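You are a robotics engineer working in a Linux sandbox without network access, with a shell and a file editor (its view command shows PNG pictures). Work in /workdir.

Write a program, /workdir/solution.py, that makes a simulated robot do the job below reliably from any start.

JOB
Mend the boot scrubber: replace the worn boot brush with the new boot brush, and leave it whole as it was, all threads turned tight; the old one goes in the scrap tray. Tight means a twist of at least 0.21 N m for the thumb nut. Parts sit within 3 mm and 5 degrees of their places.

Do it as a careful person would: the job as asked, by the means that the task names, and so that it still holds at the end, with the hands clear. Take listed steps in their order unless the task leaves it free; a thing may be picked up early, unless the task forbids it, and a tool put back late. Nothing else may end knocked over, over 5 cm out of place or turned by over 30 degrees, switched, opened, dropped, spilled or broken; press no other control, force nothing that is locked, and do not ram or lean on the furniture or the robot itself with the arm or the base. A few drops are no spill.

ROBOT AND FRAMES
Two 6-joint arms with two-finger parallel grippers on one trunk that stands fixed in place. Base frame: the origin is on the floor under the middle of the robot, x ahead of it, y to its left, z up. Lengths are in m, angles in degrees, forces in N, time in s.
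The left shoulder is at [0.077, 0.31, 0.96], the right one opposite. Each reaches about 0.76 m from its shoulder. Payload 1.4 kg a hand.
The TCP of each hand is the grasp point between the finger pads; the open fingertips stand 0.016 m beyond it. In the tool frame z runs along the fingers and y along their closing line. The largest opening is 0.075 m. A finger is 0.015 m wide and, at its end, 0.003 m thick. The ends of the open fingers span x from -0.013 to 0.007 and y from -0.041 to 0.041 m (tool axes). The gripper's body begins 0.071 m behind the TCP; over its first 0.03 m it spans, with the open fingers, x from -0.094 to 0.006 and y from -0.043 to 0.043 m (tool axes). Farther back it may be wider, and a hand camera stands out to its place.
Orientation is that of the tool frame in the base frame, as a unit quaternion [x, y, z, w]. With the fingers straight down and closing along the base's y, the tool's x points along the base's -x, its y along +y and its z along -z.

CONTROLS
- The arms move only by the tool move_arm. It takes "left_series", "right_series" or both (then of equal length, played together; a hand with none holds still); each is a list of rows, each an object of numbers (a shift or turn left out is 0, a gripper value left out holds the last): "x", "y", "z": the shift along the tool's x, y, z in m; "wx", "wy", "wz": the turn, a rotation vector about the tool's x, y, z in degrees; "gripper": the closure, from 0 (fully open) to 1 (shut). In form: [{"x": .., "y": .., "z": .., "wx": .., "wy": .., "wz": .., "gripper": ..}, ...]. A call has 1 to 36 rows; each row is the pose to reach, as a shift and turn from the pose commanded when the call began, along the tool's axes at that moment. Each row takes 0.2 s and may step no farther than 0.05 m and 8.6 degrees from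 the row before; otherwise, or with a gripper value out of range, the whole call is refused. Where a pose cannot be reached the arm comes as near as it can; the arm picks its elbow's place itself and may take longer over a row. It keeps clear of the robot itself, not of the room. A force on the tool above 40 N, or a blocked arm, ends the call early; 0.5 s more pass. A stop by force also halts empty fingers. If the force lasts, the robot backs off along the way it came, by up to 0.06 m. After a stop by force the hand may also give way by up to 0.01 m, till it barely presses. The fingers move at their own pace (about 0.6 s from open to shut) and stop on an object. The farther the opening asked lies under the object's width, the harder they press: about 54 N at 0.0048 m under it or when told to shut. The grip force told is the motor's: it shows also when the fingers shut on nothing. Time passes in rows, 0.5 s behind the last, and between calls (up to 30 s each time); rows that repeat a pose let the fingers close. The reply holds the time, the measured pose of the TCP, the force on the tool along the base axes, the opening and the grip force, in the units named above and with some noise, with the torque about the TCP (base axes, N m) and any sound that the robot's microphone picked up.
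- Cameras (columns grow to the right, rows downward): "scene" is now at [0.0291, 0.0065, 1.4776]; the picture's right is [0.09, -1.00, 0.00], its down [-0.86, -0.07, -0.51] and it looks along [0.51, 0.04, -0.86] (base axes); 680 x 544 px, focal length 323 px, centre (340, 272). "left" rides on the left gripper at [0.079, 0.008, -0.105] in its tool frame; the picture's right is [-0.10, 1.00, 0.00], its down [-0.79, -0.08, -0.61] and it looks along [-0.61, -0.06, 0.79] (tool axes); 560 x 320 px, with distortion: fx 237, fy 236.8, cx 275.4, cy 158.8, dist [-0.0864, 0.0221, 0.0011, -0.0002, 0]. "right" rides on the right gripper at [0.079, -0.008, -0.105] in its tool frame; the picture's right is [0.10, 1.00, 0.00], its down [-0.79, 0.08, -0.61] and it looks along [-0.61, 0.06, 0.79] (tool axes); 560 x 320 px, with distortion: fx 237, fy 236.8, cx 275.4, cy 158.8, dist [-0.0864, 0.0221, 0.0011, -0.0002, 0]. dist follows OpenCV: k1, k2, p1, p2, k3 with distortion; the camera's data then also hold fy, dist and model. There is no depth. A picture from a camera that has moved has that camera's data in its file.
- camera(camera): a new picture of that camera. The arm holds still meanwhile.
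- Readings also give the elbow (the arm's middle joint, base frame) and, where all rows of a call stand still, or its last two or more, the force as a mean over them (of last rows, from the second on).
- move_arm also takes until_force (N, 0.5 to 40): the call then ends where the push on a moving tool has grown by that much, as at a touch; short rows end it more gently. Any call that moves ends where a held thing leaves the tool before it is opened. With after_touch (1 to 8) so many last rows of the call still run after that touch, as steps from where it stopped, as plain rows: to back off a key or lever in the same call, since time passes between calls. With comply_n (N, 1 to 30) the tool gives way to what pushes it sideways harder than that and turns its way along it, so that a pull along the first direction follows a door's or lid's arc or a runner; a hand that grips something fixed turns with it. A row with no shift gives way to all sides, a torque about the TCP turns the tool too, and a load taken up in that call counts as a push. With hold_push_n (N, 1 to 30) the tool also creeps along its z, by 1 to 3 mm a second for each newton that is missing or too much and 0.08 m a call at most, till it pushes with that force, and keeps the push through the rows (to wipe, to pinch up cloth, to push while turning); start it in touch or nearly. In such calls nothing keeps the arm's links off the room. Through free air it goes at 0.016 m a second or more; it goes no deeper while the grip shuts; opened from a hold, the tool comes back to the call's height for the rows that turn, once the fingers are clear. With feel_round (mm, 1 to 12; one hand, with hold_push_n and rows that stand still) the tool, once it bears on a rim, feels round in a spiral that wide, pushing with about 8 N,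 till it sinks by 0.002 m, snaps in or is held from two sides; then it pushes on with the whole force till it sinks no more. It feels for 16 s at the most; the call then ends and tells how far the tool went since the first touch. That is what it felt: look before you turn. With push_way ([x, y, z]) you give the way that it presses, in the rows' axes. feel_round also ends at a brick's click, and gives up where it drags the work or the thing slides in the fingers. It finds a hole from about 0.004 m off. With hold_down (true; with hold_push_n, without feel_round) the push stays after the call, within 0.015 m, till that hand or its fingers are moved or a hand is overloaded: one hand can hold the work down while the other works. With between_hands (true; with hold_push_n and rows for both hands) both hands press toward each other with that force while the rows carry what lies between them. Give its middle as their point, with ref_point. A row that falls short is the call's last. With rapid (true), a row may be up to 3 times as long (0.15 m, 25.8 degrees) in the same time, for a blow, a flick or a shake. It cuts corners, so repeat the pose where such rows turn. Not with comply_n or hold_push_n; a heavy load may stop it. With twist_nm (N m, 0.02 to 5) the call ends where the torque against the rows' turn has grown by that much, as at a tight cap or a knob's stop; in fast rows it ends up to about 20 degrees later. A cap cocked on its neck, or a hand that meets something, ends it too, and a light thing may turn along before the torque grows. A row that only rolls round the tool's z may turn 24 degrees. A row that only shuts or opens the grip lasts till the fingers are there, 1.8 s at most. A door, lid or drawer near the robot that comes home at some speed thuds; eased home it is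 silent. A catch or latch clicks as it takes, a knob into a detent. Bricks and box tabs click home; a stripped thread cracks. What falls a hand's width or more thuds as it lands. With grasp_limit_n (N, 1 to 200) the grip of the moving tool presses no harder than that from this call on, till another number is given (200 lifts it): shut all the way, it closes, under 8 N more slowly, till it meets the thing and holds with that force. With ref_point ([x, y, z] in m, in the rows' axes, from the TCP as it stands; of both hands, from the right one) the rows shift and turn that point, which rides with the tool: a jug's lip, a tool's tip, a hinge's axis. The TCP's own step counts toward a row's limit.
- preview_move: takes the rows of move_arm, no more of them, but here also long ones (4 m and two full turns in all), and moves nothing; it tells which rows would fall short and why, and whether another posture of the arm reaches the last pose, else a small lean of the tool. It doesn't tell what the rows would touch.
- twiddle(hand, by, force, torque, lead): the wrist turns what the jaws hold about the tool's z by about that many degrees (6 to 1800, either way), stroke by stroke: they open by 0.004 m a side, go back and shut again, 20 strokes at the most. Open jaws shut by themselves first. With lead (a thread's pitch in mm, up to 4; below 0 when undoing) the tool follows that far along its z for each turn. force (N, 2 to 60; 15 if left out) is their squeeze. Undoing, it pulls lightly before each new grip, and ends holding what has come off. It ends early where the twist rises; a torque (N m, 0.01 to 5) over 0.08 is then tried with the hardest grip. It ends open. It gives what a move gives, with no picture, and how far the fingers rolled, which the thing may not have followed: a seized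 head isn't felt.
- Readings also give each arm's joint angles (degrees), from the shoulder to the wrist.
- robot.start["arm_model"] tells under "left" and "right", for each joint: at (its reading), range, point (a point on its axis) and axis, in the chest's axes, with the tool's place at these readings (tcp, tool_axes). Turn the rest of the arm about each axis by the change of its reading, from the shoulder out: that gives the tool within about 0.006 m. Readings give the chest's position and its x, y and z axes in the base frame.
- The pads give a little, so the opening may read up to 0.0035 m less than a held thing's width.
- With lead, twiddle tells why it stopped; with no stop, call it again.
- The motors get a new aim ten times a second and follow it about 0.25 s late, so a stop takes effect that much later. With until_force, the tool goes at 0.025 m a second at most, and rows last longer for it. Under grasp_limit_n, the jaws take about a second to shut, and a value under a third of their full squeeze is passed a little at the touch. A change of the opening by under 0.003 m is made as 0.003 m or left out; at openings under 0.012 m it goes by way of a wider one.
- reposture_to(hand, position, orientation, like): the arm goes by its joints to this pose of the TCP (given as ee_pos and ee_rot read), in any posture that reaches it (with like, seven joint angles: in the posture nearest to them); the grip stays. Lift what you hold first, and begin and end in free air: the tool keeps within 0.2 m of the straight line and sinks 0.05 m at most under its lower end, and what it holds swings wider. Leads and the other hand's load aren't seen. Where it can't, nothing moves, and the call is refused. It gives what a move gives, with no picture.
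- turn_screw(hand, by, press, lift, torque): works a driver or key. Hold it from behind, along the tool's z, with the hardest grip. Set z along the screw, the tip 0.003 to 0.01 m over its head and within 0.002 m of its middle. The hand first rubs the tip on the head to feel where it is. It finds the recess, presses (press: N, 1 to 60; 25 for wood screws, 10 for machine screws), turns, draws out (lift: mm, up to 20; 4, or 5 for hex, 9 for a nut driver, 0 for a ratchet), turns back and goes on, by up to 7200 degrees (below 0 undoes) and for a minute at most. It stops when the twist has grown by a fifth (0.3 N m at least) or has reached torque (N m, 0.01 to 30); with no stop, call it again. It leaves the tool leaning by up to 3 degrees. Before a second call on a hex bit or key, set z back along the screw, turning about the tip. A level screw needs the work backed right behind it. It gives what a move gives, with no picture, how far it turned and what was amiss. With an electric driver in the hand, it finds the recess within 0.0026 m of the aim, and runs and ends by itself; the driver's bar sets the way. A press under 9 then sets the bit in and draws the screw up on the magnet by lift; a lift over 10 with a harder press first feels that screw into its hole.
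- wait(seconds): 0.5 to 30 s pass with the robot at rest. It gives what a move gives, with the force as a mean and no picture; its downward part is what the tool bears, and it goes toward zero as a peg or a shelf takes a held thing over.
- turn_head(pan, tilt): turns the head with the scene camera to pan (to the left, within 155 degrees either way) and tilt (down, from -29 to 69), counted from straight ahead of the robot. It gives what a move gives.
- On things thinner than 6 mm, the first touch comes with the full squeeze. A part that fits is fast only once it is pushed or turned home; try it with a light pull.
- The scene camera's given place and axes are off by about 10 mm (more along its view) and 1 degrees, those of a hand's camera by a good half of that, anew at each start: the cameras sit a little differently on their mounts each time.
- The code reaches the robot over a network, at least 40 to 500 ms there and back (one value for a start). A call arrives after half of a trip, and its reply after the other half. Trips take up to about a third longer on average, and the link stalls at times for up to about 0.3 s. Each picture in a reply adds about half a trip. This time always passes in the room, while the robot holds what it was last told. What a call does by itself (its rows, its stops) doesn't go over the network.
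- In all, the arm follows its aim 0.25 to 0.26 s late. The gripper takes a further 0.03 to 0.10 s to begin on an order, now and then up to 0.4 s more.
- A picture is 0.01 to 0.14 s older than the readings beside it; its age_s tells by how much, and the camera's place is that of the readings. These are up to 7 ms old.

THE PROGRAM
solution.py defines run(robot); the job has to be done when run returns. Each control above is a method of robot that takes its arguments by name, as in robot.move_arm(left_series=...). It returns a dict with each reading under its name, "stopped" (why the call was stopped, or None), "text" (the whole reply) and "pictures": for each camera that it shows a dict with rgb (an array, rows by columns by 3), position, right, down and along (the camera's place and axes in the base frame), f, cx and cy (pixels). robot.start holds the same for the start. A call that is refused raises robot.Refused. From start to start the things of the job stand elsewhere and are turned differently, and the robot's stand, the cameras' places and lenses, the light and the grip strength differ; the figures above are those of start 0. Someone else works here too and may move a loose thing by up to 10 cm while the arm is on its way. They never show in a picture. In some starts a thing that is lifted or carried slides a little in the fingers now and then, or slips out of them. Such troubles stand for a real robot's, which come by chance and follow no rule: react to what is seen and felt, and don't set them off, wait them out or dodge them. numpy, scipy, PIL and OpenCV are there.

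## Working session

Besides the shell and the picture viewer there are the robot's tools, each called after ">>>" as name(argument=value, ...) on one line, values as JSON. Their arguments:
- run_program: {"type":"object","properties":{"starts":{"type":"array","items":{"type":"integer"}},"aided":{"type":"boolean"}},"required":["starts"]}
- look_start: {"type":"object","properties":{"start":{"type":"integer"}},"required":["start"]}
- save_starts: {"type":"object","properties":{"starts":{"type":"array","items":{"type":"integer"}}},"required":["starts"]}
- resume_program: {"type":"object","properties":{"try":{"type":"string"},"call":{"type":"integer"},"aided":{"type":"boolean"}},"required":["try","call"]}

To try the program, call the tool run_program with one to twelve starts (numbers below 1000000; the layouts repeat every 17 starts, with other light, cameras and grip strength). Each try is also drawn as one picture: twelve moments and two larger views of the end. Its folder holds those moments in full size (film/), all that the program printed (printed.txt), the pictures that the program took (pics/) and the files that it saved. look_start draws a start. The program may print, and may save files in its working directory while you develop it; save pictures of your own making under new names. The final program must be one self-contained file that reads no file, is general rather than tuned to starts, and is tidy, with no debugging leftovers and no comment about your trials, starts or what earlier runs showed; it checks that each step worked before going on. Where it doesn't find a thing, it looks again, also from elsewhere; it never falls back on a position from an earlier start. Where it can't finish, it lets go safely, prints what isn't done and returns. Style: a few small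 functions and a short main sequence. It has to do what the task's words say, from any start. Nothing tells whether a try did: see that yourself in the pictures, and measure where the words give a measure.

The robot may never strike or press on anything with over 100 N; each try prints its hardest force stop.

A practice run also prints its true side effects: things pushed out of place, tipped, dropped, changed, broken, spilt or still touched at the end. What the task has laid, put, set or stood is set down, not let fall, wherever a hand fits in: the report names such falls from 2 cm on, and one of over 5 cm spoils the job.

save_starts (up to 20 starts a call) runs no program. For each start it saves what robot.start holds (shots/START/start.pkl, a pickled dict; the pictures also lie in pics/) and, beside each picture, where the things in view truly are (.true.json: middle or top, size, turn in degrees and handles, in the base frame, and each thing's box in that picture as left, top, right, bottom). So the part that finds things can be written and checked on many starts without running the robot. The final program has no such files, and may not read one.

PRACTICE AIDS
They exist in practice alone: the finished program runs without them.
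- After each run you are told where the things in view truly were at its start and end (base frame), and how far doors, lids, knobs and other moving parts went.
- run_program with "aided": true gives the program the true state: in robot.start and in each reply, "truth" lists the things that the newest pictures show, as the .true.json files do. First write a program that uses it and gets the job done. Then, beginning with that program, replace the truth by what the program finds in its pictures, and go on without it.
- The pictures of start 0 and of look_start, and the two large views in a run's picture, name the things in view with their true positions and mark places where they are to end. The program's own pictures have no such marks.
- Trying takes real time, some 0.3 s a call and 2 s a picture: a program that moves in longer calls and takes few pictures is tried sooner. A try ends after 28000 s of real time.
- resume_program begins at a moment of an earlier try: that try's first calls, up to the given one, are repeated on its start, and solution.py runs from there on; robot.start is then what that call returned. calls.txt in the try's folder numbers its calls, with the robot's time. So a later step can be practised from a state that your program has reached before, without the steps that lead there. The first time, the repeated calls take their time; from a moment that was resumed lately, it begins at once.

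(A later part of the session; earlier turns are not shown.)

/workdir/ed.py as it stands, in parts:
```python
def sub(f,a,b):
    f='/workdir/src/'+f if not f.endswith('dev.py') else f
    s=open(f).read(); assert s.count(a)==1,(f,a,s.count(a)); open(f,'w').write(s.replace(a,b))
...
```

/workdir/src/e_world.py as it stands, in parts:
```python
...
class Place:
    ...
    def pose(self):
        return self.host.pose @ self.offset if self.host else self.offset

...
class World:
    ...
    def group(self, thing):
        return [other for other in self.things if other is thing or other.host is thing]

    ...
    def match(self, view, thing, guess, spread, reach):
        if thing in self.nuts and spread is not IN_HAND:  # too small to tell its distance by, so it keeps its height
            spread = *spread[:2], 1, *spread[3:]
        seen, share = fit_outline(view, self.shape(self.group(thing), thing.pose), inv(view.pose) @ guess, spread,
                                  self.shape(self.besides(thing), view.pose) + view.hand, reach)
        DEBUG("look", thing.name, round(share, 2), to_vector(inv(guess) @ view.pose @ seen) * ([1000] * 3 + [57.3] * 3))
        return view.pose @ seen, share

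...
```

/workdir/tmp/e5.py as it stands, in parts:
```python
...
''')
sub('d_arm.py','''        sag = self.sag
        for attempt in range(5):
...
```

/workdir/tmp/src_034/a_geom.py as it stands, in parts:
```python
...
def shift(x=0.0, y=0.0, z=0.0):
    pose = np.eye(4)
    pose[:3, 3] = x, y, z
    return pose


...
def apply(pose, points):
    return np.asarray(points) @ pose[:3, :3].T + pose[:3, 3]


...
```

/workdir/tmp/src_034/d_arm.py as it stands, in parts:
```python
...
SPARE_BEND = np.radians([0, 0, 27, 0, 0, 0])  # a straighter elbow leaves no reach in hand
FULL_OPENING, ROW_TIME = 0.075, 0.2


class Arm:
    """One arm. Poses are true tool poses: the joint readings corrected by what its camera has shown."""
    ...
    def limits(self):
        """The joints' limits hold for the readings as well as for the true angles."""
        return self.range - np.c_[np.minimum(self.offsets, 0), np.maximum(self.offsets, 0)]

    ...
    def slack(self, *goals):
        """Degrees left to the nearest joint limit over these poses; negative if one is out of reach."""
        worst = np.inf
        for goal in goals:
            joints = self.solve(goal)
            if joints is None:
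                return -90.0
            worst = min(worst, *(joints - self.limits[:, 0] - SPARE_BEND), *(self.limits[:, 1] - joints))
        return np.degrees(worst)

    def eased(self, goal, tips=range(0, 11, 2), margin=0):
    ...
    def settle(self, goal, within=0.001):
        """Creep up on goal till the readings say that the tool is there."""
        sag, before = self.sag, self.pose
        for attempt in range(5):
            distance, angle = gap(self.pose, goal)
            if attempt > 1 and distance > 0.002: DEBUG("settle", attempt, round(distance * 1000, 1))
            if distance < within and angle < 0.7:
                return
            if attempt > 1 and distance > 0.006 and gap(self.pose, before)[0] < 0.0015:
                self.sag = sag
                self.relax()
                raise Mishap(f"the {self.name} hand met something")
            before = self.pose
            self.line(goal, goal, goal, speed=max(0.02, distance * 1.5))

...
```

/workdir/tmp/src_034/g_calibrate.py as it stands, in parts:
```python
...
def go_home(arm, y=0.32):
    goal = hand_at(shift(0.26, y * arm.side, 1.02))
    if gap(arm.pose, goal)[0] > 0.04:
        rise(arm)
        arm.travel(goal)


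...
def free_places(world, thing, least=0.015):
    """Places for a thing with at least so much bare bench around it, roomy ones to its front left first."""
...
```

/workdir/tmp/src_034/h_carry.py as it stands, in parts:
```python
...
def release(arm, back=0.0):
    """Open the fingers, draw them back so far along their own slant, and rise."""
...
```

```bash
cd /workdir && cat src/j_fallen.py src/k_askew.py
```

```text
# ---------------------------------------------------------------- a nut that has fallen

SIDES = (50, -50, 0)  # the hand's rolls for looking at one spot from three sides
# the tilts and yaws at which a nut can rest: upright, on its head, on hub and rim, on its rim
LIES = [(0, 0), (180, 0), *product((47, 90), range(0, 360, 30))]


def nut_spots(world, nut, middle):
    """Poses near middle at which the nut can lie and most pictures show one, the clearest first."""
    views, found = [hand_view(world, middle, CRUISE + 0.05, roll) for roll in SIDES], []
    for view in views:
        view.black_out(world.shape([other for other in (world.new, *world.nuts) if other is not nut], view.pose))
    for height in (0, PLATE_TOP, NUT_SEAT, NUT_SEAT + THREAD_LENGTH):
        plane = shift(*middle[:2, 3], BENCH + height)
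        maps = np.array([brass_map(view, plane @ shift(z=0.014), 70) for view in views])
        score = 0.7 * np.median(maps, 0) + 0.3 * maps.mean(0)
        for cell in np.argwhere((score == cv2.dilate(score, np.ones((9, 9)))) & (score > 0.3)):
            found.append((score[tuple(cell)], plane @ shift(*(cell[::-1] - 70) * CELL)))
    DEBUG("spots", *[(round(float(s), 2), (p[:3, 3] * 1000).round().tolist()) for s, p in sorted(found, key=lambda f: -f[0]) if world.may_lie(nut, p, 0.008)][:4])
    return [pose for _, pose in sorted(found, key=lambda f: -f[0]) if world.may_lie(nut, pose, 0.008)]


def examine(world, nut, spot):
    """Look closely at a spot and note how the nut lies there. False if it doesn't."""
    views, fits = [hand_view(world, spot, CRUISE, roll) for roll in SIDES], []
    for tilt, yaw in LIES:
        nut.tip(tilt)
        poses, shares = zip(*[world.match(view, nut, spot @ turn(z=yaw), (15, 15, 1, 2, 2, 12), 12) for view in views])
        fits.append((np.mean(shares), tilt, level(poses[np.argmax(shares)])))
    share, tilt, pose = max(fits, key=lambda fit: fit[0])
    DEBUG("lies", [(round(float(f[0]), 2), f[1], round(yaw_of(f[2]))) for f in sorted(fits, key=lambda f: -f[0])[:5]], pose[:3, 3] * 1000)
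    if share > 0.5:
        nut.tip(tilt)
        nut.pose = pose
    return share > 0.5


def find_nut(world, nut):
    """Search where the nut was lost, and then along the front of the scrubber."""
    for middle in [nut.pose] + [world.base.pose @ shift(x, -0.1) for x in (-0.15, 0.15, -0.35, 0.35)]:
        if any(examine(world, nut, spot) for spot in nut_spots(world, nut, middle)[:2]):
            return
    raise Failed(f"the {nut.name} is nowhere to be seen")


def plan_swing(world, nut, pose, tilt):
    """An arm, a yaw and two leans between which the hand, over bare bench, turns a nut toward upright; or None."""
    arms = sorted(world.arms, key=lambda arm: -arm.side * pose[1, 3])
    angles = range(0, 180, 15) if tilt == 180 else [0]
    spans = [(-38, 38)] if tilt == 180 else [(-24, 24), (-10, 35), (-35, 10), (5, 35), (-35, -5)]
    for span, arm, angle, way in product(spans, arms, angles, (1, -1)):
        yaw, leans = yaw_of(pose) + angle + 90 - 90 * way, span[::way]
        hands = [hand_at(pose @ shift(z=nut.hold), yaw, lean) for lean in leans]
        if all(fits_hand(world, arm, nut, hand, 4) and is_clear(world, nut, hand) for hand in hands):
            return arm, yaw, *leans
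    return None


def swing(world, nut, arm, yaw, first, last):
    """Grip the nut with the hand at one lean, and set it down again at another."""
    take_turn(world, arm)
    arm.grip(nut.opening)
    arm.travel(aloft(arm, on_nut(nut, yaw, 0)))
    for lean in (0, first):
        arm.line(on_nut(nut, yaw, lean, 0.04))
        if not look(world, arm, nut, RESTING, 16, nut.least_share()):
            raise Mishap(f"the {nut.name} is not where it was")
    square = shift(*nut.pose[:3, 3]) @ turn(z=yaw)
    arm.settle(on_nut(nut, yaw, first, 0.018), 0.0015)
    arm.line(on_nut(nut, yaw, first), speed=0.03, touching=True)
    arm.grip(0)
    nut.parts, nut.pose = world.shape([nut], square), square
    take(arm, nut)
    carry(arm, on_nut(nut, yaw, first, 0.018), on_nut(nut, yaw, last, 0.018))
    lower(arm, on_nut(nut, yaw, last))
    release(arm)


def set_down(world, arm, place):
    """Carry the load to a place on the bench, whatever way up it is, and draw the fingers out from around it."""
    thing, pose = arm.load, carry_over(world, arm, place).pose
    arm.settle(shift(z=0.016) @ pose @ arm.grasp, 0.002)
    lower(arm, pose @ arm.grasp)
    release(arm, 0.04)
    thing.pose = pose


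def fetch(world, nut):
    """Take the nut, as it lies, to a part of the bench where the hand can swing."""
    for place in (place for least in (0.075, 0.05, 0.025) for place in free_places(world, nut, least)):
        if plan_swing(world, nut, place.pose, 180) and plan(world, nut, place):
            return set_down(world, pick(world, nut, place), place)
    raise Mishap(f"there is no room to right the {nut.name}")


def set_upright(world, nut):
    """Find a loose nut and right it, swing by swing."""
    for _ in range(8):
        find_nut(world, nut)
        if nut.tilt == 0:
            return
        way = plan_swing(world, nut, nut.pose, nut.tilt)
        DEBUG("swing", nut.tilt, way and (way[0].name, way[1:]))
        if way:
            swing(world, nut, *way)
        else:
            fetch(world, nut)
    raise Mishap(f"the {nut.name} does not stand upright")


# ---------------------------------------------------------------- a brush or frame that has fallen

RAY_STEP, RAY_CELLS = 0.006, np.array([200, 120])  # a grid of a camera's rays, so many to each side


def surface(parts, rng, count=500):
    """Points strewn over the outside of the parts, their normals, and the part that each lies on."""
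    hulls = [ConvexHull(part.corners) for part in parts]
    faces = np.vstack([hull.points[hull.simplices] for hull in hulls])
    areas = norm(np.cross(faces[:, 1] - faces[:, 0], faces[:, 2] - faces[:, 0]), axis=1)
    k = rng.choice(len(faces), count, p=areas / areas.sum())
    points = (faces[k] * rng.dirichlet([1, 1, 1], count)[..., None]).sum(1)
    normals = np.vstack([hull.equations[:, :3] for hull in hulls])[k]
    outside = [clearance([point], parts) > 0 for point in points + 0.001 * normals]
    return points[outside], normals[outside], np.repeat(range(len(parts)), [hull.nsimplex for hull in hulls])[k][outside]


def evidence(world, view, thing):
    """Over the grid of rays: how much better each part's colour fits than what else is there, and how far off that is."""
    def unlike(colour):
        light = np.clip((seen * colour).sum(-1) / (colour * colour).sum(-1), 0.5, 1.5)
        return np.minimum(norm(seen - light[..., None] * colour, axis=-1), 25)

    x, y = np.meshgrid(*[np.arange(-n, n + 1) * RAY_STEP for n in RAY_CELLS])
    rays, others = np.stack([x, y, np.ones_like(x)], -1), world.shape(world.besides(thing), view.pose) + view.hand
    depths = np.array([depth_to(part, rays.reshape(-1, 3)).reshape(x.shape) for part in others])
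    ground = rays * (view.pose[2, 3] - BENCH) / np.maximum(-rays @ view.pose[2, :3, None], 0.1)
    x, y = np.clip(np.int32(apply(inv(WORK_AREA) @ view.pose, ground) / CELL) + MAP_CELLS, 0, 2 * MAP_CELLS).T[:2]
    covered, rgb = np.isfinite(depths.min(0)), view.sample(view.pixels(rays)) @ inv(OPPONENT).T
    bare = (world.bare[y, x].T > 0.01) & view.shows(rays) & ~covered
    cast = np.median([*rgb[bare], COLOURS["bench"]], 0) / COLOURS["bench"]
    seen = (rgb / cast * np.sqrt(cast[1])) @ OPPONENT.T
    clutter = np.where(bare, np.inf, np.minimum(unlike(OPPONENT @ COLOURS["pale"]), 15))
    rival = np.where(covered, unlike(np.array([part.colour for part in others])[depths.argmin(0)]),
                     np.minimum(unlike(OPPONENT @ COLOURS["bench"]), clutter))
    return np.float32([(rival - unlike(part.colour)) * view.shows(rays) for part in thing.parts]), depths.min(0)


def relief(parts, middle, cells):
    """A map of the height of the parts around middle, each made a little slimmer."""
    heights = np.zeros((2 * cells + 1,) * 2, np.float32)
    for part in sorted(parts, key=lambda part: part.corners[:, 2].max()):
        rim = cv2.convexHull(np.int32(np.round((part.corners[:, :2] - middle[:2, 3]) / CELL + cells)))
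        cv2.fillConvexPoly(heights, rim, part.corners[:, 2].max() - BENCH)
    return BENCH + cv2.erode(heights, np.ones((3, 3)))


class Guesser:
    """Searches near middle for the pose, at any slant, in which a thing rests on something and its colours fit best.

    A guess is the place of the thing's centre with its roll, pitch and yaw."""

    def __init__(self, world, thing, views, middle):
        self.rng, self.views, self.middle = np.random.default_rng(thing.mishaps), views, middle[:2, 3]
        self.foot = shift(z=-thing.skin[:, 2].max() / 2)
        self.points, self.normals, self.owner = surface([part.at(self.foot) for part in thing.parts], self.rng)
        self.heights = relief(world.shape(world.besides(thing), np.eye(4)), middle, 120)
        self.clues = [evidence(world, view, thing) for view in views]

    def place(self, guesses):
        """The surface's points and normals for each guess, and how high it floats."""
        turns = Rotation.from_euler("xyz", guesses[:, 3:]).as_matrix().transpose(0, 2, 1)
        at = self.points @ turns + guesses[:, None, :3]
        x, y = np.clip(np.int32((at[..., :2] - self.middle) / CELL + 120.5), 0, 240).transpose(2, 0, 1)
        return at, self.normals @ turns, (at[..., 2] - self.heights[y, x]).min(1)

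    def rate(self, guesses, blur, strictness=2000):
        at, facing, afloat = self.place(guesses)
        total = -strictness * np.maximum(abs(afloat) - 0.006, 0)
        for view, (fits, depth) in zip(self.views, self.clues):
            seen, towards = apply(inv(view.pose), at), view.pose[:3, 3] - at
            cell = np.int32(seen[..., :2] / np.maximum(seen[..., 2:], 0.01) / RAY_STEP + RAY_CELLS + 0.5)
            x, y = np.clip(cell, 0, 2 * RAY_CELLS).transpose(2, 0, 1)
            share = np.maximum((facing * towards).sum(2), 0) / norm(towards, axis=2) * (seen[..., 2] < depth[y, x] + 0.005)
            total += (np.array([cv2.GaussianBlur(fit, (0, 0), blur) for fit in fits])[self.owner, y, x] * share).mean(1)
        return total

    def guess(self, pose):
        centre = pose @ inv(self.foot)
        return np.r_[centre[:3, 3], Rotation.from_matrix(centre[:3, :3]).as_euler("xyz")]

    def best(self, near, roll, spread, thousands, blurs):
        """Strew guesses near a pose and roll, drop them, and breed the best while the pictures get sharper."""
        mean = self.guess(near) * [1, 1, 1, 0, 1, 1] + [0, 0, 0, np.radians(roll), 0, 0]
        guesses = self.rng.normal(mean, spread, (thousands * 1000, 6))
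        guesses[:, 2] -= np.hstack([self.place(some)[2] for some in np.split(guesses, thousands)])
        for blur in blurs:
            scores = np.hstack([self.rate(some, blur) for some in np.split(guesses, len(guesses) // 1000)])
            best = guesses[np.argsort(-scores)[:50]]
            guesses = self.rng.normal(np.repeat(best, 20, 0), blur * np.array([.0012, .0012, .0008, .025, .01, .01]))
        return from_vector(np.r_[best[0, :3], Rotation.from_euler("xyz", best[0, 3:]).as_rotvec()]) @ self.foot


def share_seen(world, thing, views, pose):
    return np.mean([world.match(view, thing, pose, CLOSELY, 8)[1] for view in views])


def fit_askew(world, thing, views, middle):
    """Note the thing's pose near middle that suits the pictures best. False if none is good."""
    def judge(pose):
        for view in 2 * views:
            pose = world.match(view, thing, pose, (6, 6, 6, 5, 3, 3), 10)[0]
        likeness = guesser.rate(guesser.guess(pose)[None], 1, 0)[0]
        return share_seen(world, thing, views, pose) + 0.03 * likeness - 0.3 * (not world.may_lie(thing, pose, 0.008)), pose

    guesser = Guesser(world, thing, views, middle)
    fits = [judge(guesser.best(middle, roll, [.06, .06, 0, .4, .2, .5], 12, np.geomspace(7, 1, 12)))
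            for roll in (0, 70, -70, 180)] + [judge(thing.pose)]
    near = max(fits, key=lambda fit: fit[0])[1]
    fits += [judge(guesser.best(near, roll, [.004, .004, 0, .05, .05, .05], 1, (1.5, 1))) for roll in range(0, 360, 30)]
    score, thing.pose = max(fits, key=lambda fit: fit[0])
    DEBUG("askew", thing.name, [(round(float(f[0]), 2), round(tilt_of(f[1]))) for f in sorted(fits, key=lambda f: -f[0])[:3]], thing.pose[:3, 3] * 1000, Rotation.from_matrix(thing.pose[:3, :3]).as_euler("xyz", True))
    return score > 0.65


def find_askew(world, thing):
    """Find a loose brush or frame at any slant: where it was lost, on the scrubber, or level anywhere."""
    thing.grip_across(np.eye(4), thing.full_width)
    lost = level(thing.pose)
    for middle in lost, world.base.pose @ shift(-0.1), world.base.pose @ shift(0.1), lost:
        views, thing.pose = [hand_view(world, middle, CRUISE + 0.06, roll) for roll in SIDES], middle
        if any(world.search(view, thing, middle, 0.2, 1) for view in views) and share_seen(world, thing, views, thing.pose) > 0.93:
            DEBUG("askew", thing.name, "level", round(share_seen(world, thing, views, thing.pose), 2), round(tilt_of(thing.pose)), thing.pose[:3, 3] * 1000)
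            return
        if fit_askew(world, thing, views, middle):
            return
    thing.pose = lost
    find(world, thing)


def grips_on(world, thing):
    """Frames along whose y axis the fingers can close on a thing, each with the width there."""
    top, along, across = thing.skin[:, 2].max(), (-0.055, -0.03, 0, 0.03, 0.055), (-0.012, 0, 0.012)
    if thing is world.frame:  # across the rails, or on a scraper blade
        grips = [(shift(x), 0.06) for x in along]
        grips += [(shift(x, y, 0.015) @ turn(z=90), 0.003) for x, y in product((-0.0784, 0.0784), across)]
    else:  # across the board or the bristles, from the board's back to the bristles' tips, or on the board's end
        grips = [(shift(x, 0, 0.011), 0.052) for x in (-0.08, *along, 0.08)]
        grips += [(shift(x, 0, top - 0.01), 0.036) for x in along]
        grips += [(shift(x, y * 0.7, top / 2) @ turn(x=90), top) for x, y in product(along, across)]
        grips += [(shift(x, y, 0.009) @ turn(x=90), 0.018) for x, y in product((-0.086, 0.086), across)]
    return [(grip @ turn(z=angle), width) for grip, width in grips for angle in (0, 180)]


def slant(pose):
    return tilt_of(pose @ DOWN)


def holds_on(world, thing):
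    """The ways to grip a thing as it lies, each with the least roll at which the hand can set it down; best first."""
    ways = []
    for (grip, width), lean in product(grips_on(world, thing), range(-180, 180, 10)):
        grasp = grip @ hand_at(np.eye(4), 0, lean)
        thing.grip_across(grip, width, 0.012)
        if slant(thing.pose @ grasp) > 46:
            continue
        parts, points = hand_room(width + 0.006, thing.opening)
        if clearance(apply(inv(grasp), thing.skin), parts) > 0 and apply(thing.pose @ grasp, points)[:, 2].min() > BENCH:
            roll = min((roll for roll in range(-180, 180, 5) if slant(turn(x=roll) @ grasp) < 46), key=abs, default=180)
            effort = abs(roll) + (slant(thing.pose @ grasp) + slant(turn(x=roll) @ grasp)) / 2 + 300 * abs(grip[0, 3])
            ways += [(effort, arm, grip, width, grasp, roll) for arm in world.arms
                     if all(fits_hand(world, arm, thing, viewpoint(thing, grasp, up), 1) for up in (0, 0.035))]
    return [way[1:] for way in sorted(ways, key=lambda way: way[0])]


def lay_on_bench(world, thing):
    """Take a thing that lies askew to a free place and set it down as nearly upright as can be."""
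    places = list(free_places(world, thing))
    for arm, grip, width, grasp, roll in holds_on(world, thing):
        thing.grip_across(grip, width, 0.012)
        tipped = shift(z=-thing.heights(turn(x=roll)).min()) @ turn(x=roll)
        for place in sorted(places, key=lambda place: gap(place.pose, shift(0.35, 0.35 * arm.side, BENCH))[0])[:20]:
            found = route(world, arm, thing, [thing.pose], grasp, Place(None, place.pose @ tipped), 1)
            if found and is_clear(world, thing, found[1].pose @ grasp):
                DEBUG("right", thing.name, arm.name, "width", width, grip[:3, 3] * 1000, "roll", roll, "slants", round(slant(thing.pose @ grasp)), round(slant(found[1].pose @ grasp)), found[1].pose[:3, 3] * 1000)
                seize(world, arm, thing, grasp)
                set_down(world, arm, found[1])
                return
    raise Mishap(f"the {thing.name} lies where no hand can grip it")


def set_level(world, thing):
    """Find a loose brush or frame and see to it that it lies level."""
    for _ in range(4):
        find_askew(world, thing)
        if tilt_of(thing.pose) < LEVEL:
            return
        lay_on_bench(world, thing)
    raise Mishap(f"the {thing.name} does not lie level")
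```

```bash
cd /workdir && cat src/g_calibrate.py src/i_nuts.py
```

```text
# ---------------------------------------------------------------- looking about

PAD = shift(-0.0025, 0, 0.008)  # the spot on the finger pads that takes hold
CRUISE = BENCH + 0.125  # an empty hand travels at this height


def hand_at(place, yaw=0.0, lean=0.0):
    """Tool pose with the pads at a place: turned to yaw, then leaning about the closing line, camera side down."""
    return shift(*place[:3, 3]) @ turn(z=yaw) @ turn(y=-lean) @ DOWN @ inv(PAD)


def at_height(pose, z):
    return shift(z=z - pose[2, 3]) @ pose


def aloft(arm, pose, z=CRUISE):
    return arm.eased(at_height(pose, z), range(0, 50, 5), 4)


def rise(arm, z=CRUISE):
    if arm.pose[2, 3] < z - 0.01:
        arm.line(*[aloft(arm, arm.pose, step) for step in np.linspace(arm.pose[2, 3], z, 5)[1:]], speed=0.15)


def go_home(arm, y=0.32):
    goal = hand_at(shift(0.26, y * arm.side, 1.02))
    if gap(arm.pose, goal)[0] > 0.04:
        rise(arm)
        arm.travel(goal)


def take_turn(world, arm):
    """Get the other arm out of this one's way, and this one up from the bench."""
    for other in world.arms:
        if other is not arm and other.pose[1, 3] * other.side < 0.4:
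            go_home(other)
    rise(arm)


def hand_view(world, place, z, roll):
    """A picture of a place by the nearer hand, which stands back from it at that height."""
    arm = world.arms[int(place[1, 3] < 0)]
    yaw = arm.bearing(place) + roll
    take_turn(world, arm)
    arm.travel(aloft(arm, hand_at(shift(*place[:3, 3]) @ turn(z=yaw) @ shift(-0.07), yaw, 5), z))
    return arm.snap()


def head_view(world, pan=12):
    for arm in world.arms:
        go_home(arm, 0.6 if arm.side > 0 else 0.38)
    world.robot.turn_head(pan=pan, tilt=56)
    view = View(world.robot.camera(camera="scene")["pictures"]["scene"])
    view.pose = world.head_error @ view.pose
    return view


def find(world, thing):
    """Search for a thing with the nearer hand's camera and the head's, from one side after another."""
    known = thing.pose[0, 3] > 0
    middle = thing.pose if known else WORK_AREA
    for roll, pan, least in ((0, 12, 1.25), (50, -10, 1.15), (-50, 35, 1.0)):
        if (known or roll) and world.search(hand_view(world, middle, CRUISE + 0.06, roll), thing, middle, 0.2, least):
            return
        if world.search(head_view(world, pan), thing, WORK_AREA, 0.55, least):
            return
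    raise Failed(f"the {thing.name} is nowhere to be seen")


def look(world, arm, thing, spread, reach, least=0.45):
    """Correct the poses of a thing's host and of the thing by the hand's camera. False if it isn't seen."""
    view = arm.snap()
    if thing.host and world.fit(view, thing.host, spread, reach):
        return thing.seated or world.fit(view, thing, CLOSELY, 10, least)
    return not thing.seated and world.fit(view, thing, spread, reach, least)


def map_bench(world):
    world.bare = bare_bench(head_view(world), WORK_AREA, MAP_CELLS)


def is_clear(world, thing, pose):
    """Whether the low parts of a hand at this pose are all over bare bench, or out over its front edge."""
    points = apply(inv(WORK_AREA) @ pose, hand_room(thing.width, thing.opening)[1])
    x, y = np.clip(np.int32(points[points[:, 2] < 0.05, :2] / CELL) + MAP_CELLS, 0, 2 * MAP_CELLS).T
    return np.all((world.bare[y, x] > 0) | (x > np.percentile(np.nonzero(world.bare)[1], 90)))


def free_places(world, thing, least=0.015):
    """Places for a thing with at least so much bare bench around it, roomy ones to its front left first."""
    found, near = [], shift(-0.2, 0.2) @ thing.pose
    spots = np.argwhere(world.bare[::3, ::3] > 0.04)[:, ::-1] * 3
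    for angle in [0] if thing in world.nuts else range(0, 180, 15):
        footprint = np.unique(np.int32(apply(turn(z=angle), thing.skin)[:, :2] / CELL), axis=0)
        x, y = np.clip(spots[:, None] + footprint, 0, 2 * MAP_CELLS).T
        margins, offsets = world.bare[y, x].min(0), (spots - MAP_CELLS) * CELL
        costs = norm(offsets - (inv(WORK_AREA) @ near)[:2, 3], axis=1) - 5 * np.minimum(margins, 0.04)
        while (margins > least).any():
            best = np.argmin(np.where(margins > least, costs, np.inf))
            found.append((costs[best], WORK_AREA @ shift(*offsets[best]) @ turn(z=angle)))
            margins[norm(offsets - offsets[best], axis=1) < 0.06] = 0
    return (Place(None, pose) for _, pose in sorted(found, key=lambda f: f[0])
            if world.room(apply(pose, thing.skin), thing) > 0.01)


# ---------------------------------------------------------------- getting to know the arms

def find_camera_mount(arm):
    """Where the hand camera truly sits, from how it sees its own fingers in front of the wall."""
    rise(arm, 1.0)
    go_home(arm)
    for lean in (80, 95, 65):
        arm.travel(hand_at(shift(0.40, 0.3 * arm.side, 1.15), 0, lean))
        view = arm.snap()
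        fits = [fit_outline(view, hand_parts(arm.opening, arm.side), shift(x, y) @ inv(arm.mount),
                            (8, 8, 8, 0.5, 0.5, 0.5), reach=24)
                for x, y in product((-0.009, 0, 0.009), repeat=2)]
        seen, share = max(fits, key=lambda fit: fit[1])
        seen, share = fit_outline(view, hand_parts(arm.opening, arm.side), seen, (5, 5, 5, 0.3, 0.3, 0.3))
        DEBUG("mount", share, to_vector(inv(arm.mount) @ inv(seen)) * 1000)
        if share > 0.75:
            arm.mount = inv(seen)
            return
    raise Failed(f"the {arm.name} hand's camera does not show its fingers")


def fit_joint_offsets(world, guess, sightings):
    """What the arms' joint readings are off by, and where the scrubber stands, so that all sightings agree."""
    def misses(x):
        offsets = dict(zip(world.arms, x[6:].reshape(2, 6)))
        gaps = [to_vector(inv(arm.forward(joints + offsets[arm])[0] @ seen) @ guess @ from_vector(x[:6]))
                for arm, joints, seen in sightings]
        return np.r_[np.ravel(gaps / np.repeat([.001, .004], 3)), x / ([.015, .015, .002, .001, .001] + [.03] * 13)]

    best = least_squares(misses, np.zeros(18), loss="soft_l1").x
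    world.move(world.base, guess @ from_vector(best[:6]))
    for arm, offsets in zip(world.arms, best[6:].reshape(2, 6)):
        arm.offsets = offsets
    DEBUG("cal", np.degrees(best[6:]), world.base.pose[:3, 3] * 1000, yaw_of(world.base.pose), np.abs(misses(best)[:-18]).max())


def find_joint_offsets(world):
    """Look at the scrubber with each hand from several postures."""
    base, guess, sightings = world.base, at_height(level(world.base.pose), BENCH), []
    for arm in world.arms:
        go_home(arm)
        take_turn(world, arm)
        count = 0
        for u, v, z, lean, roll in ((.08, -.06, .16, 15, 0), (.16, -.02, .14, 15, -50), (.04, -.02, .14, 5, 45),
                                    (.10, -.03, .14, 35, 25), (.125, 0, .11, 10, -25)):
            spot = guess @ shift(-u * arm.side, v)
            arm.travel(aloft(arm, hand_at(spot, arm.bearing(spot) + roll * arm.side, lean), BENCH + z))
            view = arm.snap()
            tries = [world.match(view, base, base.pose @ shift(x, y), (20, 20, 20, 6, 6, 6), 24)
                     for x, y in product((0,) if count else (-0.03, 0, 0.03), repeat=2)]
            pose, share = max(tries, key=lambda t: t[1])
            if share > 0.6:
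                sightings.append((arm, arm.joints, inv(arm.pose) @ pose))
                fit_joint_offsets(world, guess, sightings)
                count += 1
        if count < 3:
            raise Failed(f"the {arm.name} hand's camera does not find the scrubber")


def get_ready(world):
    for arm in world.arms:
        find_camera_mount(arm)
    find(world, world.base)
    seen = world.base.pose
    find_joint_offsets(world)
    world.head_error = world.base.pose @ inv(seen)
    for thing in (world.new, world.tray, world.tray):  # the second look at the tray is a close one
        find(world, thing)
        DEBUG("found", thing.name, thing.pose[:3, 3] * 1000, yaw_of(thing.pose))
    map_bench(world)


# ---------------------------------------------------------------- the thumb nuts

TIGHT = 0.65  # N m as read; the joints' friction makes up to 0.25 of it


def undone(world, nut):
    """The share of the thread that lies under the nut."""
    return (inv(world.base.pose @ world.seats[nut]) @ nut.pose)[2, 3] / THREAD_LENGTH


def on_stud(world, nut):
    return gap(world.base.pose @ world.seats[nut], nut.pose)[0] < THREAD_LENGTH + 0.008


def on_nut(nut, yaw, lean, lift=0.0):
    return hand_at(nut.pose @ shift(z=nut.hold + lift), yaw, lean)


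def plan_strokes(world, nut):
    """The arm and lean that give a wide stroke about the nut, and that stroke's yaws, anticlockwise."""
    ways = []
    for arm, lean in product(world.arms, range(0, 31, 5)):
        run = []
        for yaw in arm.bearing(nut.pose) + np.linspace(-100, 100, 13):
            run = run + [yaw] if arm.slack(on_nut(nut, yaw, lean), on_nut(nut, yaw, lean, 0.04)) > 3 else []
            if len(run) > 3:
                ways.append((2.5 * len(run) - lean + 100 * arm.side * nut.pose[1, 3], arm, lean, run))
    if not ways:
        raise Failed(f"the {nut.name} is out of reach")
    return max(ways, key=lambda way: way[0])[1:]


def strokes(world, nut, way):
    """Grip the nut time and again at the start of a stroke (way 1 undoes); yields the arm and the stroke's poses."""
    arm, lean, yaws = plan_strokes(world, nut)
    DEBUG("strokes", arm.name, lean, yaws[0] - arm.bearing(nut.pose), yaws[-1] - arm.bearing(nut.pose))
    yaws, lead, nut.host = yaws[::way], np.ptp(yaws) / 360 * PITCH, world.base
    take_turn(world, arm)
    arm.grip(nut.opening)
    arm.travel(aloft(arm, on_nut(nut, yaws[0], lean)))
    for spread, reach, lift in ((ROUGHLY, 24, 0.03), (CLOSELY, 10, 0.014)):
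        if not world.fit(arm.snap(), world.base, spread, reach):
            raise Mishap("the scrubber is not where it was")
        arm.line(on_nut(nut, yaws[0], lean, lift))
    for _ in range(int(1.7 * THREAD_LENGTH / lead)):
        arm.settle(on_nut(nut, yaws[0], lean), 0.002)
        arm.grip(0)
        check_grip(arm, nut)
        height = np.clip(undone(world, nut) * THREAD_LENGTH + way * lead, 0, THREAD_LENGTH)
        nut.pose = world.base.pose @ world.seats[nut] @ shift(z=height)
        yield arm, [on_nut(nut, yaw, lean, 0.004 * way) for yaw in yaws]
        arm.grip(nut.opening)
        arm.play(arm.postures([on_nut(nut, yaw, lean) for yaw in yaws[::-1]]), rapid=True)
    rise(arm)


def unscrew(world, nut):
    """Turn the nut till it follows a light pull; returns the arm that holds it."""
    for arm, poses in strokes(world, nut, 1):
        gripped = arm.pose[2, 3]
        arm.play(arm.postures(poses[1:]), touching=True, rapid=True)
        check_grip(arm, nut)
        if undone(world, nut) > 0.8:
            arm.line(at_height(poses[-1], gripped + 0.012), touching=True)
            check_grip(arm, nut)
            risen = arm.pose[2, 3] - gripped
            DEBUG("pull", risen * 1000)
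            if risen > 0.0055:
                nut.pose = shift(*nut.pose[:3, 3]) @ shift(z=risen) @ turn(z=yaw_of(arm.pose @ DOWN))
                take(arm, nut)
                return arm
            arm.line(poses[-1], touching=True)
    raise Failed(f"the {nut.name} does not come off")


def wind_up(arm, poses):
    """Turn on in small steps along the stroke for as long as the nut resists; True once it is tight."""
    steps = [between(a, b, t) for a, b in zip(poses, poses[1:]) for t in (0.25, 0.5, 0.75, 1)]
    ahead = [pose for pose in steps if arm.roll(pose) < arm.roll(arm.pose) - 2]
    for pose in ahead[:14]:
        if arm.twist > TIGHT:
            break
        arm.play(arm.postures([pose]), touching=True)
    return arm.twist > TIGHT


def tighten(world, nut):
    """Run the nut down, slowly toward the end, and turn it tight. False if it binds early or never does."""
    if not on_stud(world, nut):
        return False
    for arm, poses in strokes(world, nut, -1):
        if undone(world, nut) < 0.15:
            whole = arm.line(*poses[1:], touching=True, twist_nm=0.35)
        else:
            whole = arm.play(arm.postures(poses[1:]), touching=True, rapid=True, twist_nm=0.35)
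        check_grip(arm, nut)
        if (not whole or arm.twist > 0.4) and wind_up(arm, poses):
            DEBUG("tight", undone(world, nut), arm.twist)
            arm.relax()
            arm.grip(nut.opening)
            rise(arm)
            return undone(world, nut) < 0.25
    return False
```

```bash
cd /workdir && cat ed.py res.sh plantest.py story2.py tmp/drop_big.py; grep -h -o "would meet[^.]*\." -r runs/*/dbg.txt 2>/dev/null | sort | uniq -c | head; ls
```

```text
def sub(f,a,b):
    f='/workdir/src/'+f if not f.endswith('dev.py') else f
    s=open(f).read(); assert s.count(a)==1,(f,a,s.count(a)); open(f,'w').write(s.replace(a,b))
def func(f,name,new):
    """replace a top-level function"""
    import re
    f='/workdir/src/'+f; s=open(f).read(); i=s.index('def %s('%name); m=re.search(r'\n\n\n|\n*\Z',s[i:])
    open(f,'w').write(s[:i]+new.strip('\n')+s[i+m.start():])
#!/bin/bash
# res.sh RUN STATE [last]  -> solution.py resumes after that step; no args: whole job
if [ -z "$1" ]; then A=""; else A=",resume='/workdir/runs/$1/state_$2.pkl',first=$(($2+1)),last=${3:-99}"; grep "saved $2 " runs/$1/dbg.txt; fi
cat > solution.py <<F
import sys; sys.path.insert(0,'/workdir')
import dev; dev.load(globals())
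def run(robot): dev.main(globals(),robot$A)
F
import sys; sys.path.insert(0,'/workdir')
import pickle,glob,numpy as np,dev,cv2,mont,time
dev.load(globals()); dev.SAVE[0]=False
out=[]
def DEBUG(k,*a):
    if k in('plan',): out.append('%s %d %d %d/%d'%(a[1][0],a[2],a[3]*1000,a[4],a[5]))
for i in range(17):
    S=pickle.load(open(glob.glob('runs/01[56]_start%d/S.pkl'%(i+17))[0],'rb')); v=View(S['scene']); T={t['name']:t for t in S['truth']}
    class R: start=pickle.load(open('shots/%d/start.pkl'%i,'rb'))
    w=World(R); t0=time.time(); err=[]
    for t,k in((w.base,'scrubber base'),(w.tray,'scrap tray'),(w.new,'new boot brush')):
        pass
        w.move(t,shift(*T[k]['centre'][:2],.78)@turn(z=T[k]['yaw']))
    t1=time.time(); out.clear(); J=job(w)
    for n in w.nuts:
        a,l,y=plan_strokes(w,n); out.append('%s %d %d'%(a.name[0],l,np.ptp(y)))
        n.pose=w.base.pose@shift(w.seats[n][0,3],-.068,PLATE_TOP)
    w.frame.host=None;w.frame.pose=shift(-5)
    plan(w,w.worn,J[4][3]) or out.append('NO worn'); w.worn.pose=shift(-5);w.worn.host=None
    plan(w,w.new,J[5][3]) or out.append('NO new'); w.new.pose=J[5][3].pose
    w.frame.pose=J[6][3].pose
    w.bare=bare_bench(v,WORK_AREA,200)
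    P=list(free_places(w,w.frame)); p=next((p for p in P if plan(w,w.frame,p)),None); out.append('NO frame' if not p else '%d:(%d,%d,%d)'%(P.index(p),*p.pose[:2,3]*1000,yaw_of(p.pose)))
    for n in w.nuts: plan(w,n,Place(w.base,w.seats[n]@shift(z=.0075))) or out.append('NO nut')
    print(i,err,' | '.join(out),'%.0f %.0f'%(t1-t0,time.time()-t1))
import sys,re
for run in sys.argv[1:]:
    L=open(f'runs/{run}/dbg.txt').read().split('\n'); out='#### '+run
    for i,l in enumerate(L):
        if l.startswith('====='): out+='\n'+l[6:7]+': '
        elif l.startswith('askew'):
            tr=eval(L[i+1].split('truth')[1].split('] [')[0]+']') if 'truth' in L[i+1] else []
            T=f'T{tr[0][5]}' if tr else 'T?'
            if ' level ' in l: out+=f'<lev {l.split(" level ")[1].split(" [")[0]} {T}> '
            else:
                f=max(eval(l[l.index('['):l.index(']')+1]),key=lambda x:x[0]*x[1]); out+=f'<{f[0]} {f[1]} {f[2]}° {T}> '
        elif l.startswith('right '): out+='R('+re.sub(r'\s+',' ',l[l.index('width')+6:l.rindex('[')])+') '
        elif l.startswith('lies'): out+='<nut> '
        elif l.startswith('MISHAP'): out+='DROP ' if 'test' in l else '!'+re.sub('the (scraper frame|new brush|worn brush|left nut|right nut) ','',l[7:])+'! '
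        elif l.startswith(('ALL','FAILED')): out+=l[:110]
    print(re.sub(r'\n\d: (?=\n)','',out))
import sys,pickle,traceback; sys.path.insert(0,'/workdir')
import dev; dev.load(globals())
_carry=carry; LEFT={}; W=[None]; RNG=[None]
def carry(arm,*goals,**o):
    w=W[0]; t=arm.load
    if len(goals)==7 and t not in w.nuts and tilt_of(t.pose)<LEVEL and LEFT.get((t,len(LEFT) and STEP[0]),1)>0:
        near=[k for k,g in enumerate(goals) if gap(g@inv(arm.grasp),w.base.pose)[0]<0.2]
        if near:
            LEFT[(t,STEP[0])]=0; LEFT['x']=0
            fine=[between(a,b,s) for a,b in zip(goals,goals[1:]) for s in (.25,.5,.75,1)]
            near=[k for k,g in enumerate(fine) if norm((g@inv(arm.grasp))[:2,3]-w.base.pose[:2,3])<0.15]
            k=int(RNG[0].choice(near)); arm.line(*[fine[j] for j in range(k%4,k+1,4)],speed=.12)
            arm.line(*fine[k:k+2],speed=.12,closures=[0.,0.]); arm.grip(FULL_OPENING)
            log('DROPPED',t.name,k); raise Mishap('dropped for the test')
    return _carry(arm,*goals,**o)
STEP=[0]; LEFT['x']=0
def run(robot):
    pickle.dump(robot.start,open('start.pkl','wb')); w=W[0]=World(dev.Proxy(robot)); dev.ROBOT[0]=w.robot
    RNG[0]=np.random.default_rng(int(robot.start['left_ee_pos'][1]*1e5))
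    for i,(name,f,*a) in enumerate(job(w)[:7]):
        log('=====',i,name); STEP[0]=i
        try: f(w,*a)
        except Exception as e: log('FAILED',i,name,repr(e),traceback.format_exc()[-700:]); print('FAILED',name,e); break
        dev.save(w,str(i))
    else: log('ALL DONE')
    pickle.dump(dev.MOVES,open('moves.pkl','wb'))
    for a in w.arms: let_go(a); go_home(a)
     42 would meet the other arm; short by 0.
     44 would meet the robot's body; short by 0.
__pycache__
askpic.py
askset.py
bal.py
crop.py
det.py
dev.py
dims.py
drops.py
ed.py
ends.py
exp1.py
exp2.py
kin.py
lg.py
lg.sh
lib0.py
ls.sh
merge.py
mont.py
off.py
pics
plantest.py
res.sh
runs
shots
solution.py
src
start0
story.py
story2.py
t1.py
t2.py
t3.py
t4.py
t5.py
t6.py
t7.py
t8.py
t9.py
tmp
top.py
vis0.py
```

```bash
cd /workdir && grep -c "would meet" runs/03[0-5]*/dbg.txt | grep -v ":0"; python - <<'E'
from ed import *
sub('j_fallen.py',"release(arm, 0.04)","release(arm, 0.07)")
sub('d_arm.py','''FULL_OPENING, ROW_TIME = 0.075, 0.2
''','''FULL_OPENING, ROW_TIME = 0.075, 0.2
HAND_CORNERS = [(x, s * y, z) for x, y, z in ((-0.094, 0.043, -0.1), (0.09, 0.028, -0.125)) for s in (-1, 1)]
TRUNK_FRONT = 0.135
''')
sub('d_arm.py','''        """Degrees left to the nearest joint limit over these poses; negative if one is out of reach."""''','''        """Degrees left to the nearest joint limit, or millimetres to the trunk; negative if a pose is out of reach."""''')
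sub('d_arm.py','''            worst = min(worst, *(joints - self.limits[:, 0] - SPARE_BEND), *(self.limits[:, 1] - joints))
        return np.degrees(worst)
''','''            spare = np.degrees([joints - self.limits[:, 0] - SPARE_BEND, self.limits[:, 1] - joints])
            worst = min(worst, spare.min(), 1000 * (apply(goal, HAND_CORNERS)[:, 0].min() - TRUNK_FRONT))
        return worst
''')
sub('d_arm.py','''            if attempt > 1 and distance > 0.006 and gap(self.pose, before)[0] < 0.0015:''','''            if attempt > 1 and distance > (0.006 if gap(self.pose, before)[0] < 0.0015 else 0.01):''')
E
grep -B3 -A1 "other arm" runs/03[0-5]*/dbg.txt | cut -c1-260 | head -30
```

```text
runs/030_start2/dbg.txt:3
runs/032_start69/dbg.txt:1
runs/035_start1/dbg.txt:28
runs/035_start2/dbg.txt:6
runs/035_start6/dbg.txt:31
runs/035_start1/dbg.txt-  t1054.2 r n 4 [333.   162.86 860.66] F [ 0.  -2.5 -1.1] Tz 0.06 w 70.4 g 0.1 
runs/035_start1/dbg.txt-  t1055.4 r n 3 [341.38 161.76 852.27] F [-1.1  1.6  1.8] Tz -0.01 w 70.4 g 0.1 
runs/035_start1/dbg.txt-  t1056.9 r n 1 [338.46 163.73 856.69] F [-2.6  0.6  4.5] Tz 0.15 w 45.0 g 52.7 
runs/035_start1/dbg.txt:  t1058.4 r n 8 [338.9  154.54 870.91] F [-2.6 -4.9 -3.1] Tz 0.03 w 43.7 g 45.9  right hand out of reach, approached as far as the arm can: row 4 (row 4: the arm would meet the other arm; short by 0.01 m and 0.0 degrees)
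runs/035_start1/dbg.txt-trail new brush 48.3
--
runs/035_start1/dbg.txt-lower -15.0 [ 0.8   4.65 -7.64]
runs/035_start1/dbg.txt-  t1065.1 r n 1 [338.78 160.04 866.76] F [-4.3 -9.6 -3.5] Tz 0.04 w 43.7 g 46.1 
runs/035_start1/dbg.txt-  t1066.1 r n 1 [338.94 161.23 866.99] F [1.5 3.4 0.1] Tz 0.0 w 69.8 g 0.0 
runs/035_start1/dbg.txt:  t1066.9 r n 4 [338.94 161.23 867.09] F [ 0.3  1.4 -1.1] Tz 0.02 w 69.8 g 0.1  right hand out of reach, approached as far as the arm can: row 1 (row 1: the arm would meet the other arm; short by 0.02 m and 1.0 degrees)
runs/035_start1/dbg.txt:  t1067.8 r n 4 [338.94 161.23 867.09] F [0.2 0.3 0.1] Tz -0.03 w 69.8 g 0.0  right hand out of reach, approached as far as the arm can: row 1 (row 1: the arm would meet the other arm; short by 0.017 m and 1.0 degrees)
runs/035_start1/dbg.txt:  t1068.6 r n 4 [338.94 161.22 867.19] F [ 0.2  2.2 -1.2] Tz 0.0 w 69.8 g 0.0  right hand out of reach, approached as far as the arm can: row 1 (row 1: the arm would meet the other arm; short by 0.017 m and 1.0 degrees)
runs/035_start1/dbg.txt-  t1073.2 r n 20 [ 260.17 -319.28 1019.88] F [3.8 0.2 1. ] Tz 0.0 w 69.8 g 0.1 {'rapid': True}
--
runs/035_start2/dbg.txt-  t607.4 l n 11 [406.34 612.11 887.3 ] F [ 2.5  3.8 -0.9] Tz -0.03 w 51.0 g 58.7 
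runs/035_start2/dbg.txt-trail worn brush 5.9
runs/035_start2/dbg.txt-look worn brush 0.87 [-1.32  0.07  0.41  0.03 -0.34  0.33] fit (305, 70)
runs/035_start2/dbg.txt:  t614.3 l n 31 [ 294.1  -166.09  889.86] F [-2.4  8.1 -2.4] Tz -0.01 w 51.0 g 58.6  left hand out of reach, approached as far as the arm can: row 30 (row 30: the arm would meet the other arm; short by 0.021 m and 0.0 degrees)
runs/035_start2/dbg.txt-trail worn brush 50.1
runs/035_start2/dbg.txt-MISHAP the worn brush met something
runs/035_start2/dbg.txt-    truth 359 ('scrubber ', 399, 114, 819, -91.0, 0) ('new boot ', 426, 403, 802, 35.0, 0) ('scraper f', 309, 450, 791, -102.0, 0) ('thumb nut', 329, 244, 807, -107.0, 0) ('thumb nut', 327, -7, 807, -13.0, 0) ('worn boot', 364, -148, 87
runs/035_start2/dbg.txt-  t615.1 l n 1 [ 293.96 -166.78  890.47] F [-1.1  7.  -2. ] Tz -0.04 w 51.0 g 58.4 
runs/035_start2/dbg.txt:  t619.8 l n 2 [ 294.04 -167.37  890.88] F [-0.2 -0.4 -1.3] Tz -0.02 w 51.0 g 58.5  left hand out of reach, approached as far as the arm can: row 1 (row 1: the arm would meet the other arm; short by 0.006 m and 0.0 degrees)
runs/035_start2/dbg.txt-trail worn brush 7.7
--
runs/035_start2/dbg.txt-  t631.4 l n 3 [ 298.41 -171.73  842.4 ] F [-1.6  7.3  0.5] Tz -0.04 w 51.0 g 58.5  left hand out of reach, approached as far as the arm can: row 2 (row 2: the arm would meet the robot's body; short by 0.004 m and 0.0 degrees)
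runs/035_start2/dbg.txt-  t632.1 l n 1 [ 298.41 -171.73  842.5 ] F [-1.2  4.4  0.5] Tz -0.03 w 51.0 g 58.5 
runs/035_start2/dbg.txt-  t633.1 l n 1 [ 298.58 -172.85  842.39] F [-0.8 -0.6  1.4] Tz -0.01 w 70.2 g 0.1 
runs/035_start2/dbg.txt:  t634.5 l n 4 [ 297.66 -171.25  876.22] F [ 0.3  0.3 -1.2] Tz 0.01 w 70.2 g 0.1  left hand out of reach, approached as far as the arm can: row 4 (row 4: the arm would meet the other arm; short by 0.014 m and 0.0 degrees)
runs/035_start2/dbg.txt:  t635.3 l n 4 [ 297.72 -171.47  879.04] F [ 0.3  0.2 -2.4] Tz 0.0 w 70.2 g 0.0  left hand out of reach, approached as far as the arm can: row 1 (row 1: the arm would meet the other arm; short by 0.014 m and 1.0 degrees)
```

```bash
cd /workdir && python - <<'E'
from ed import *
sub('g_calibrate.py','def go_home(arm, y=0.32):','def go_home(arm, y=0.45):')
sub('g_calibrate.py','other.pose[1, 3] * other.side < 0.4:','other.pose[1, 3] * other.side < 0.43:')
sub('g_calibrate.py','go_home(arm, 0.6 if arm.side > 0 else 0.38)','go_home(arm, 0.6 if arm.side > 0 else 0.45)')
sub('k_askew.py','''    places = list(free_places(world, thing))
''','''    roomy, tight = (list(free_places(world, thing, least)) for least in (0.04, 0.015))
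''')
sub('k_askew.py','''        for place in sorted(places, key=lambda place: gap(place.pose, shift(0.35, 0.35 * arm.side, BENCH))[0])[:20]:
''','''        handy = shift(0.38, 0.25 * arm.side, BENCH)
        for place in sorted(roomy + tight, key=lambda place: gap(place.pose, handy)[0] + 0.15 * (place in tight))[:30]:
''')
E
time python plantest.py; python - <<'E'
import re,glob,numpy as np
for side,c in ((1,'l'),(-1,'r')):
    out=[]
    for f in sorted(glob.glob('/workdir/runs/03[02]_*/dbg.txt')):
        b=[]
        for l in open(f):
            m=re.match(r'\s+t[\d.]+ %s n \d+ \[([^\]]*)\]'%c,l)
            if m:
                x,y,z=map(float,m.group(1).split()); b.append(-side*np.degrees(np.arctan2(y-310*side,x-77)))
        out.append(round(max(b)))
    print(c,out)
E
```

```text
0 [] l 0 200 | r 0 200 | r 5 0 42/-1 | l 15 -35 72/-64 | l -10 -12 120/64 | 0:(327,439,-90) | l 5 0 7/5 | r 5 0 -11/-4 0 2
1 [] l 0 200 | r 0 200 | r 5 0 27/-20 | l 5 -35 -8/-59 | l -15 -12 -55/-126 | 0:(228,412,-90) | l 5 0 -91/-15 | r 5 0 26/16 0 1
2 [] l 0 200 | r 0 200 | r 25 0 38/-12 | l 5 -35 21/-67 | l 0 -12 119/45 | 0:(336,465,-105) | l 5 0 1/0 | r 5 0 -18/-11 0 2
3 [] l 0 200 | r 0 200 | r 20 0 54/0 | l 5 -35 14/-54 | l 5 -12 -52/-99 | 0:(345,331,-90) | l 5 0 0/-4 | r 5 0 3/7 0 2
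4 [] l 5 200 | r 10 200 | r 35 0 41/-3 | l 10 -35 -27/-76 | r 35 -12 42/8 | 0:(497,-488,-15) | l 5 0 -5/-26 | r 5 0 45/70 0 3
5 [] l 0 200 | r 0 200 | r 25 0 33/-15 | l 5 -35 -77/-76 | r 20 -12 33/-20 | 0:(434,-371,-30) | l 5 0 -8/-8 | r 5 0 -26/-18 0 2
6 [] l 0 200 | r 0 200 | r 10 0 37/-8 | l 5 -35 18/-64 | l -10 -12 121/55 | 0:(300,475,-90) | l 5 0 6/3 | r 5 0 -19/-11 0 2
7 [] l 0 200 | r 5 200 | r 30 0 54/-11 | l 5 -35 74/-56 | l 0 -12 -53/-111 | 0:(363,403,-90) | l 5 0 -2/-6 | r 5 0 2/6 0 2
8 [] l 10 200 | r 10 200 | r 35 0 47/-4 | l 25 -35 -48/-69 | l 25 -12 -67/-71 | 0:(570,385,-60) | l 5 0 -17/-59 | r 5 0 53/78 0 2
9 [] l 0 200 | r 0 200 | r 5 0 45/0 | l 10 -35 75/-59 | l 10 -12 -57/-100 | 0:(363,339,-90) | l 5 0 -6/-9 | r 5 0 -7/0 0 1
10 [] l 0 200 | r 0 200 | r 15 0 35/-23 | l 5 -35 2/-64 | l -10 -12 122/42 | 0:(309,583,-90) | l 5 0 4/1 | r 5 0 -22/-14 0 2
11 [] l 0 200 | r 0 200 | r 10 0 56/0 | l 5 -35 -78/-49 | l 5 -12 -46/-98 | 0:(363,331,-90) | l 5 0 7/1 | r 5 0 7/11 0 1
12 [] l 0 200 | r 0 200 | r 15 0 40/-5 | l 5 -35 8/-67 | l 20 -12 -64/16 | 0:(606,286,-165) | l 5 0 3/1 | r 5 0 -15/-8 0 2
13 [] l 0 200 | r 15 133 | r 40 -20 65/-7 | l 20 -35 23/-53 | l 20 -12 -51/14 | 0:(489,421,-150) | l 5 0 2/-2 | r -5 0 -107/-105 0 4
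14 [] l 0 200 | r 0 200 | r 5 0 60/3 | l 5 -35 13/-27 | l 5 -12 -25/-67 | 0:(327,394,-45) | l 5 0 -43/-14 | r 5 0 -2/0 0 1
15 [] l 10 133 | l 15 66 | r 40 -60 36/-15 | l -5 -50 -24/100 | r 40 -12 33/-15 | 0:(542,-434,-30) | l 15 0 -1/0 | l 15 0 11/8 0 12
16 [] l 0 200 | r 0 200 | r 5 0 42/8 | l 10 -35 43/-58 | l 10 -12 -56/-110 | 0:(300,376,-90) | l 5 0 -4/-8 | r 5 0 -9/-1 0 2
l [66, 50, 21, 41, 56, 33, 38, 53, 51, 53, 42, 37, 33, 40, 48, 48, 34, 32]
r [56, 34, 45, 51, 54, 38, 48, 38, 38, 64, 54, 41, 40, 49, 49, 45, 39, 36]
real	0m43.809s
user	0m43.734s
sys	0m0.180s
```

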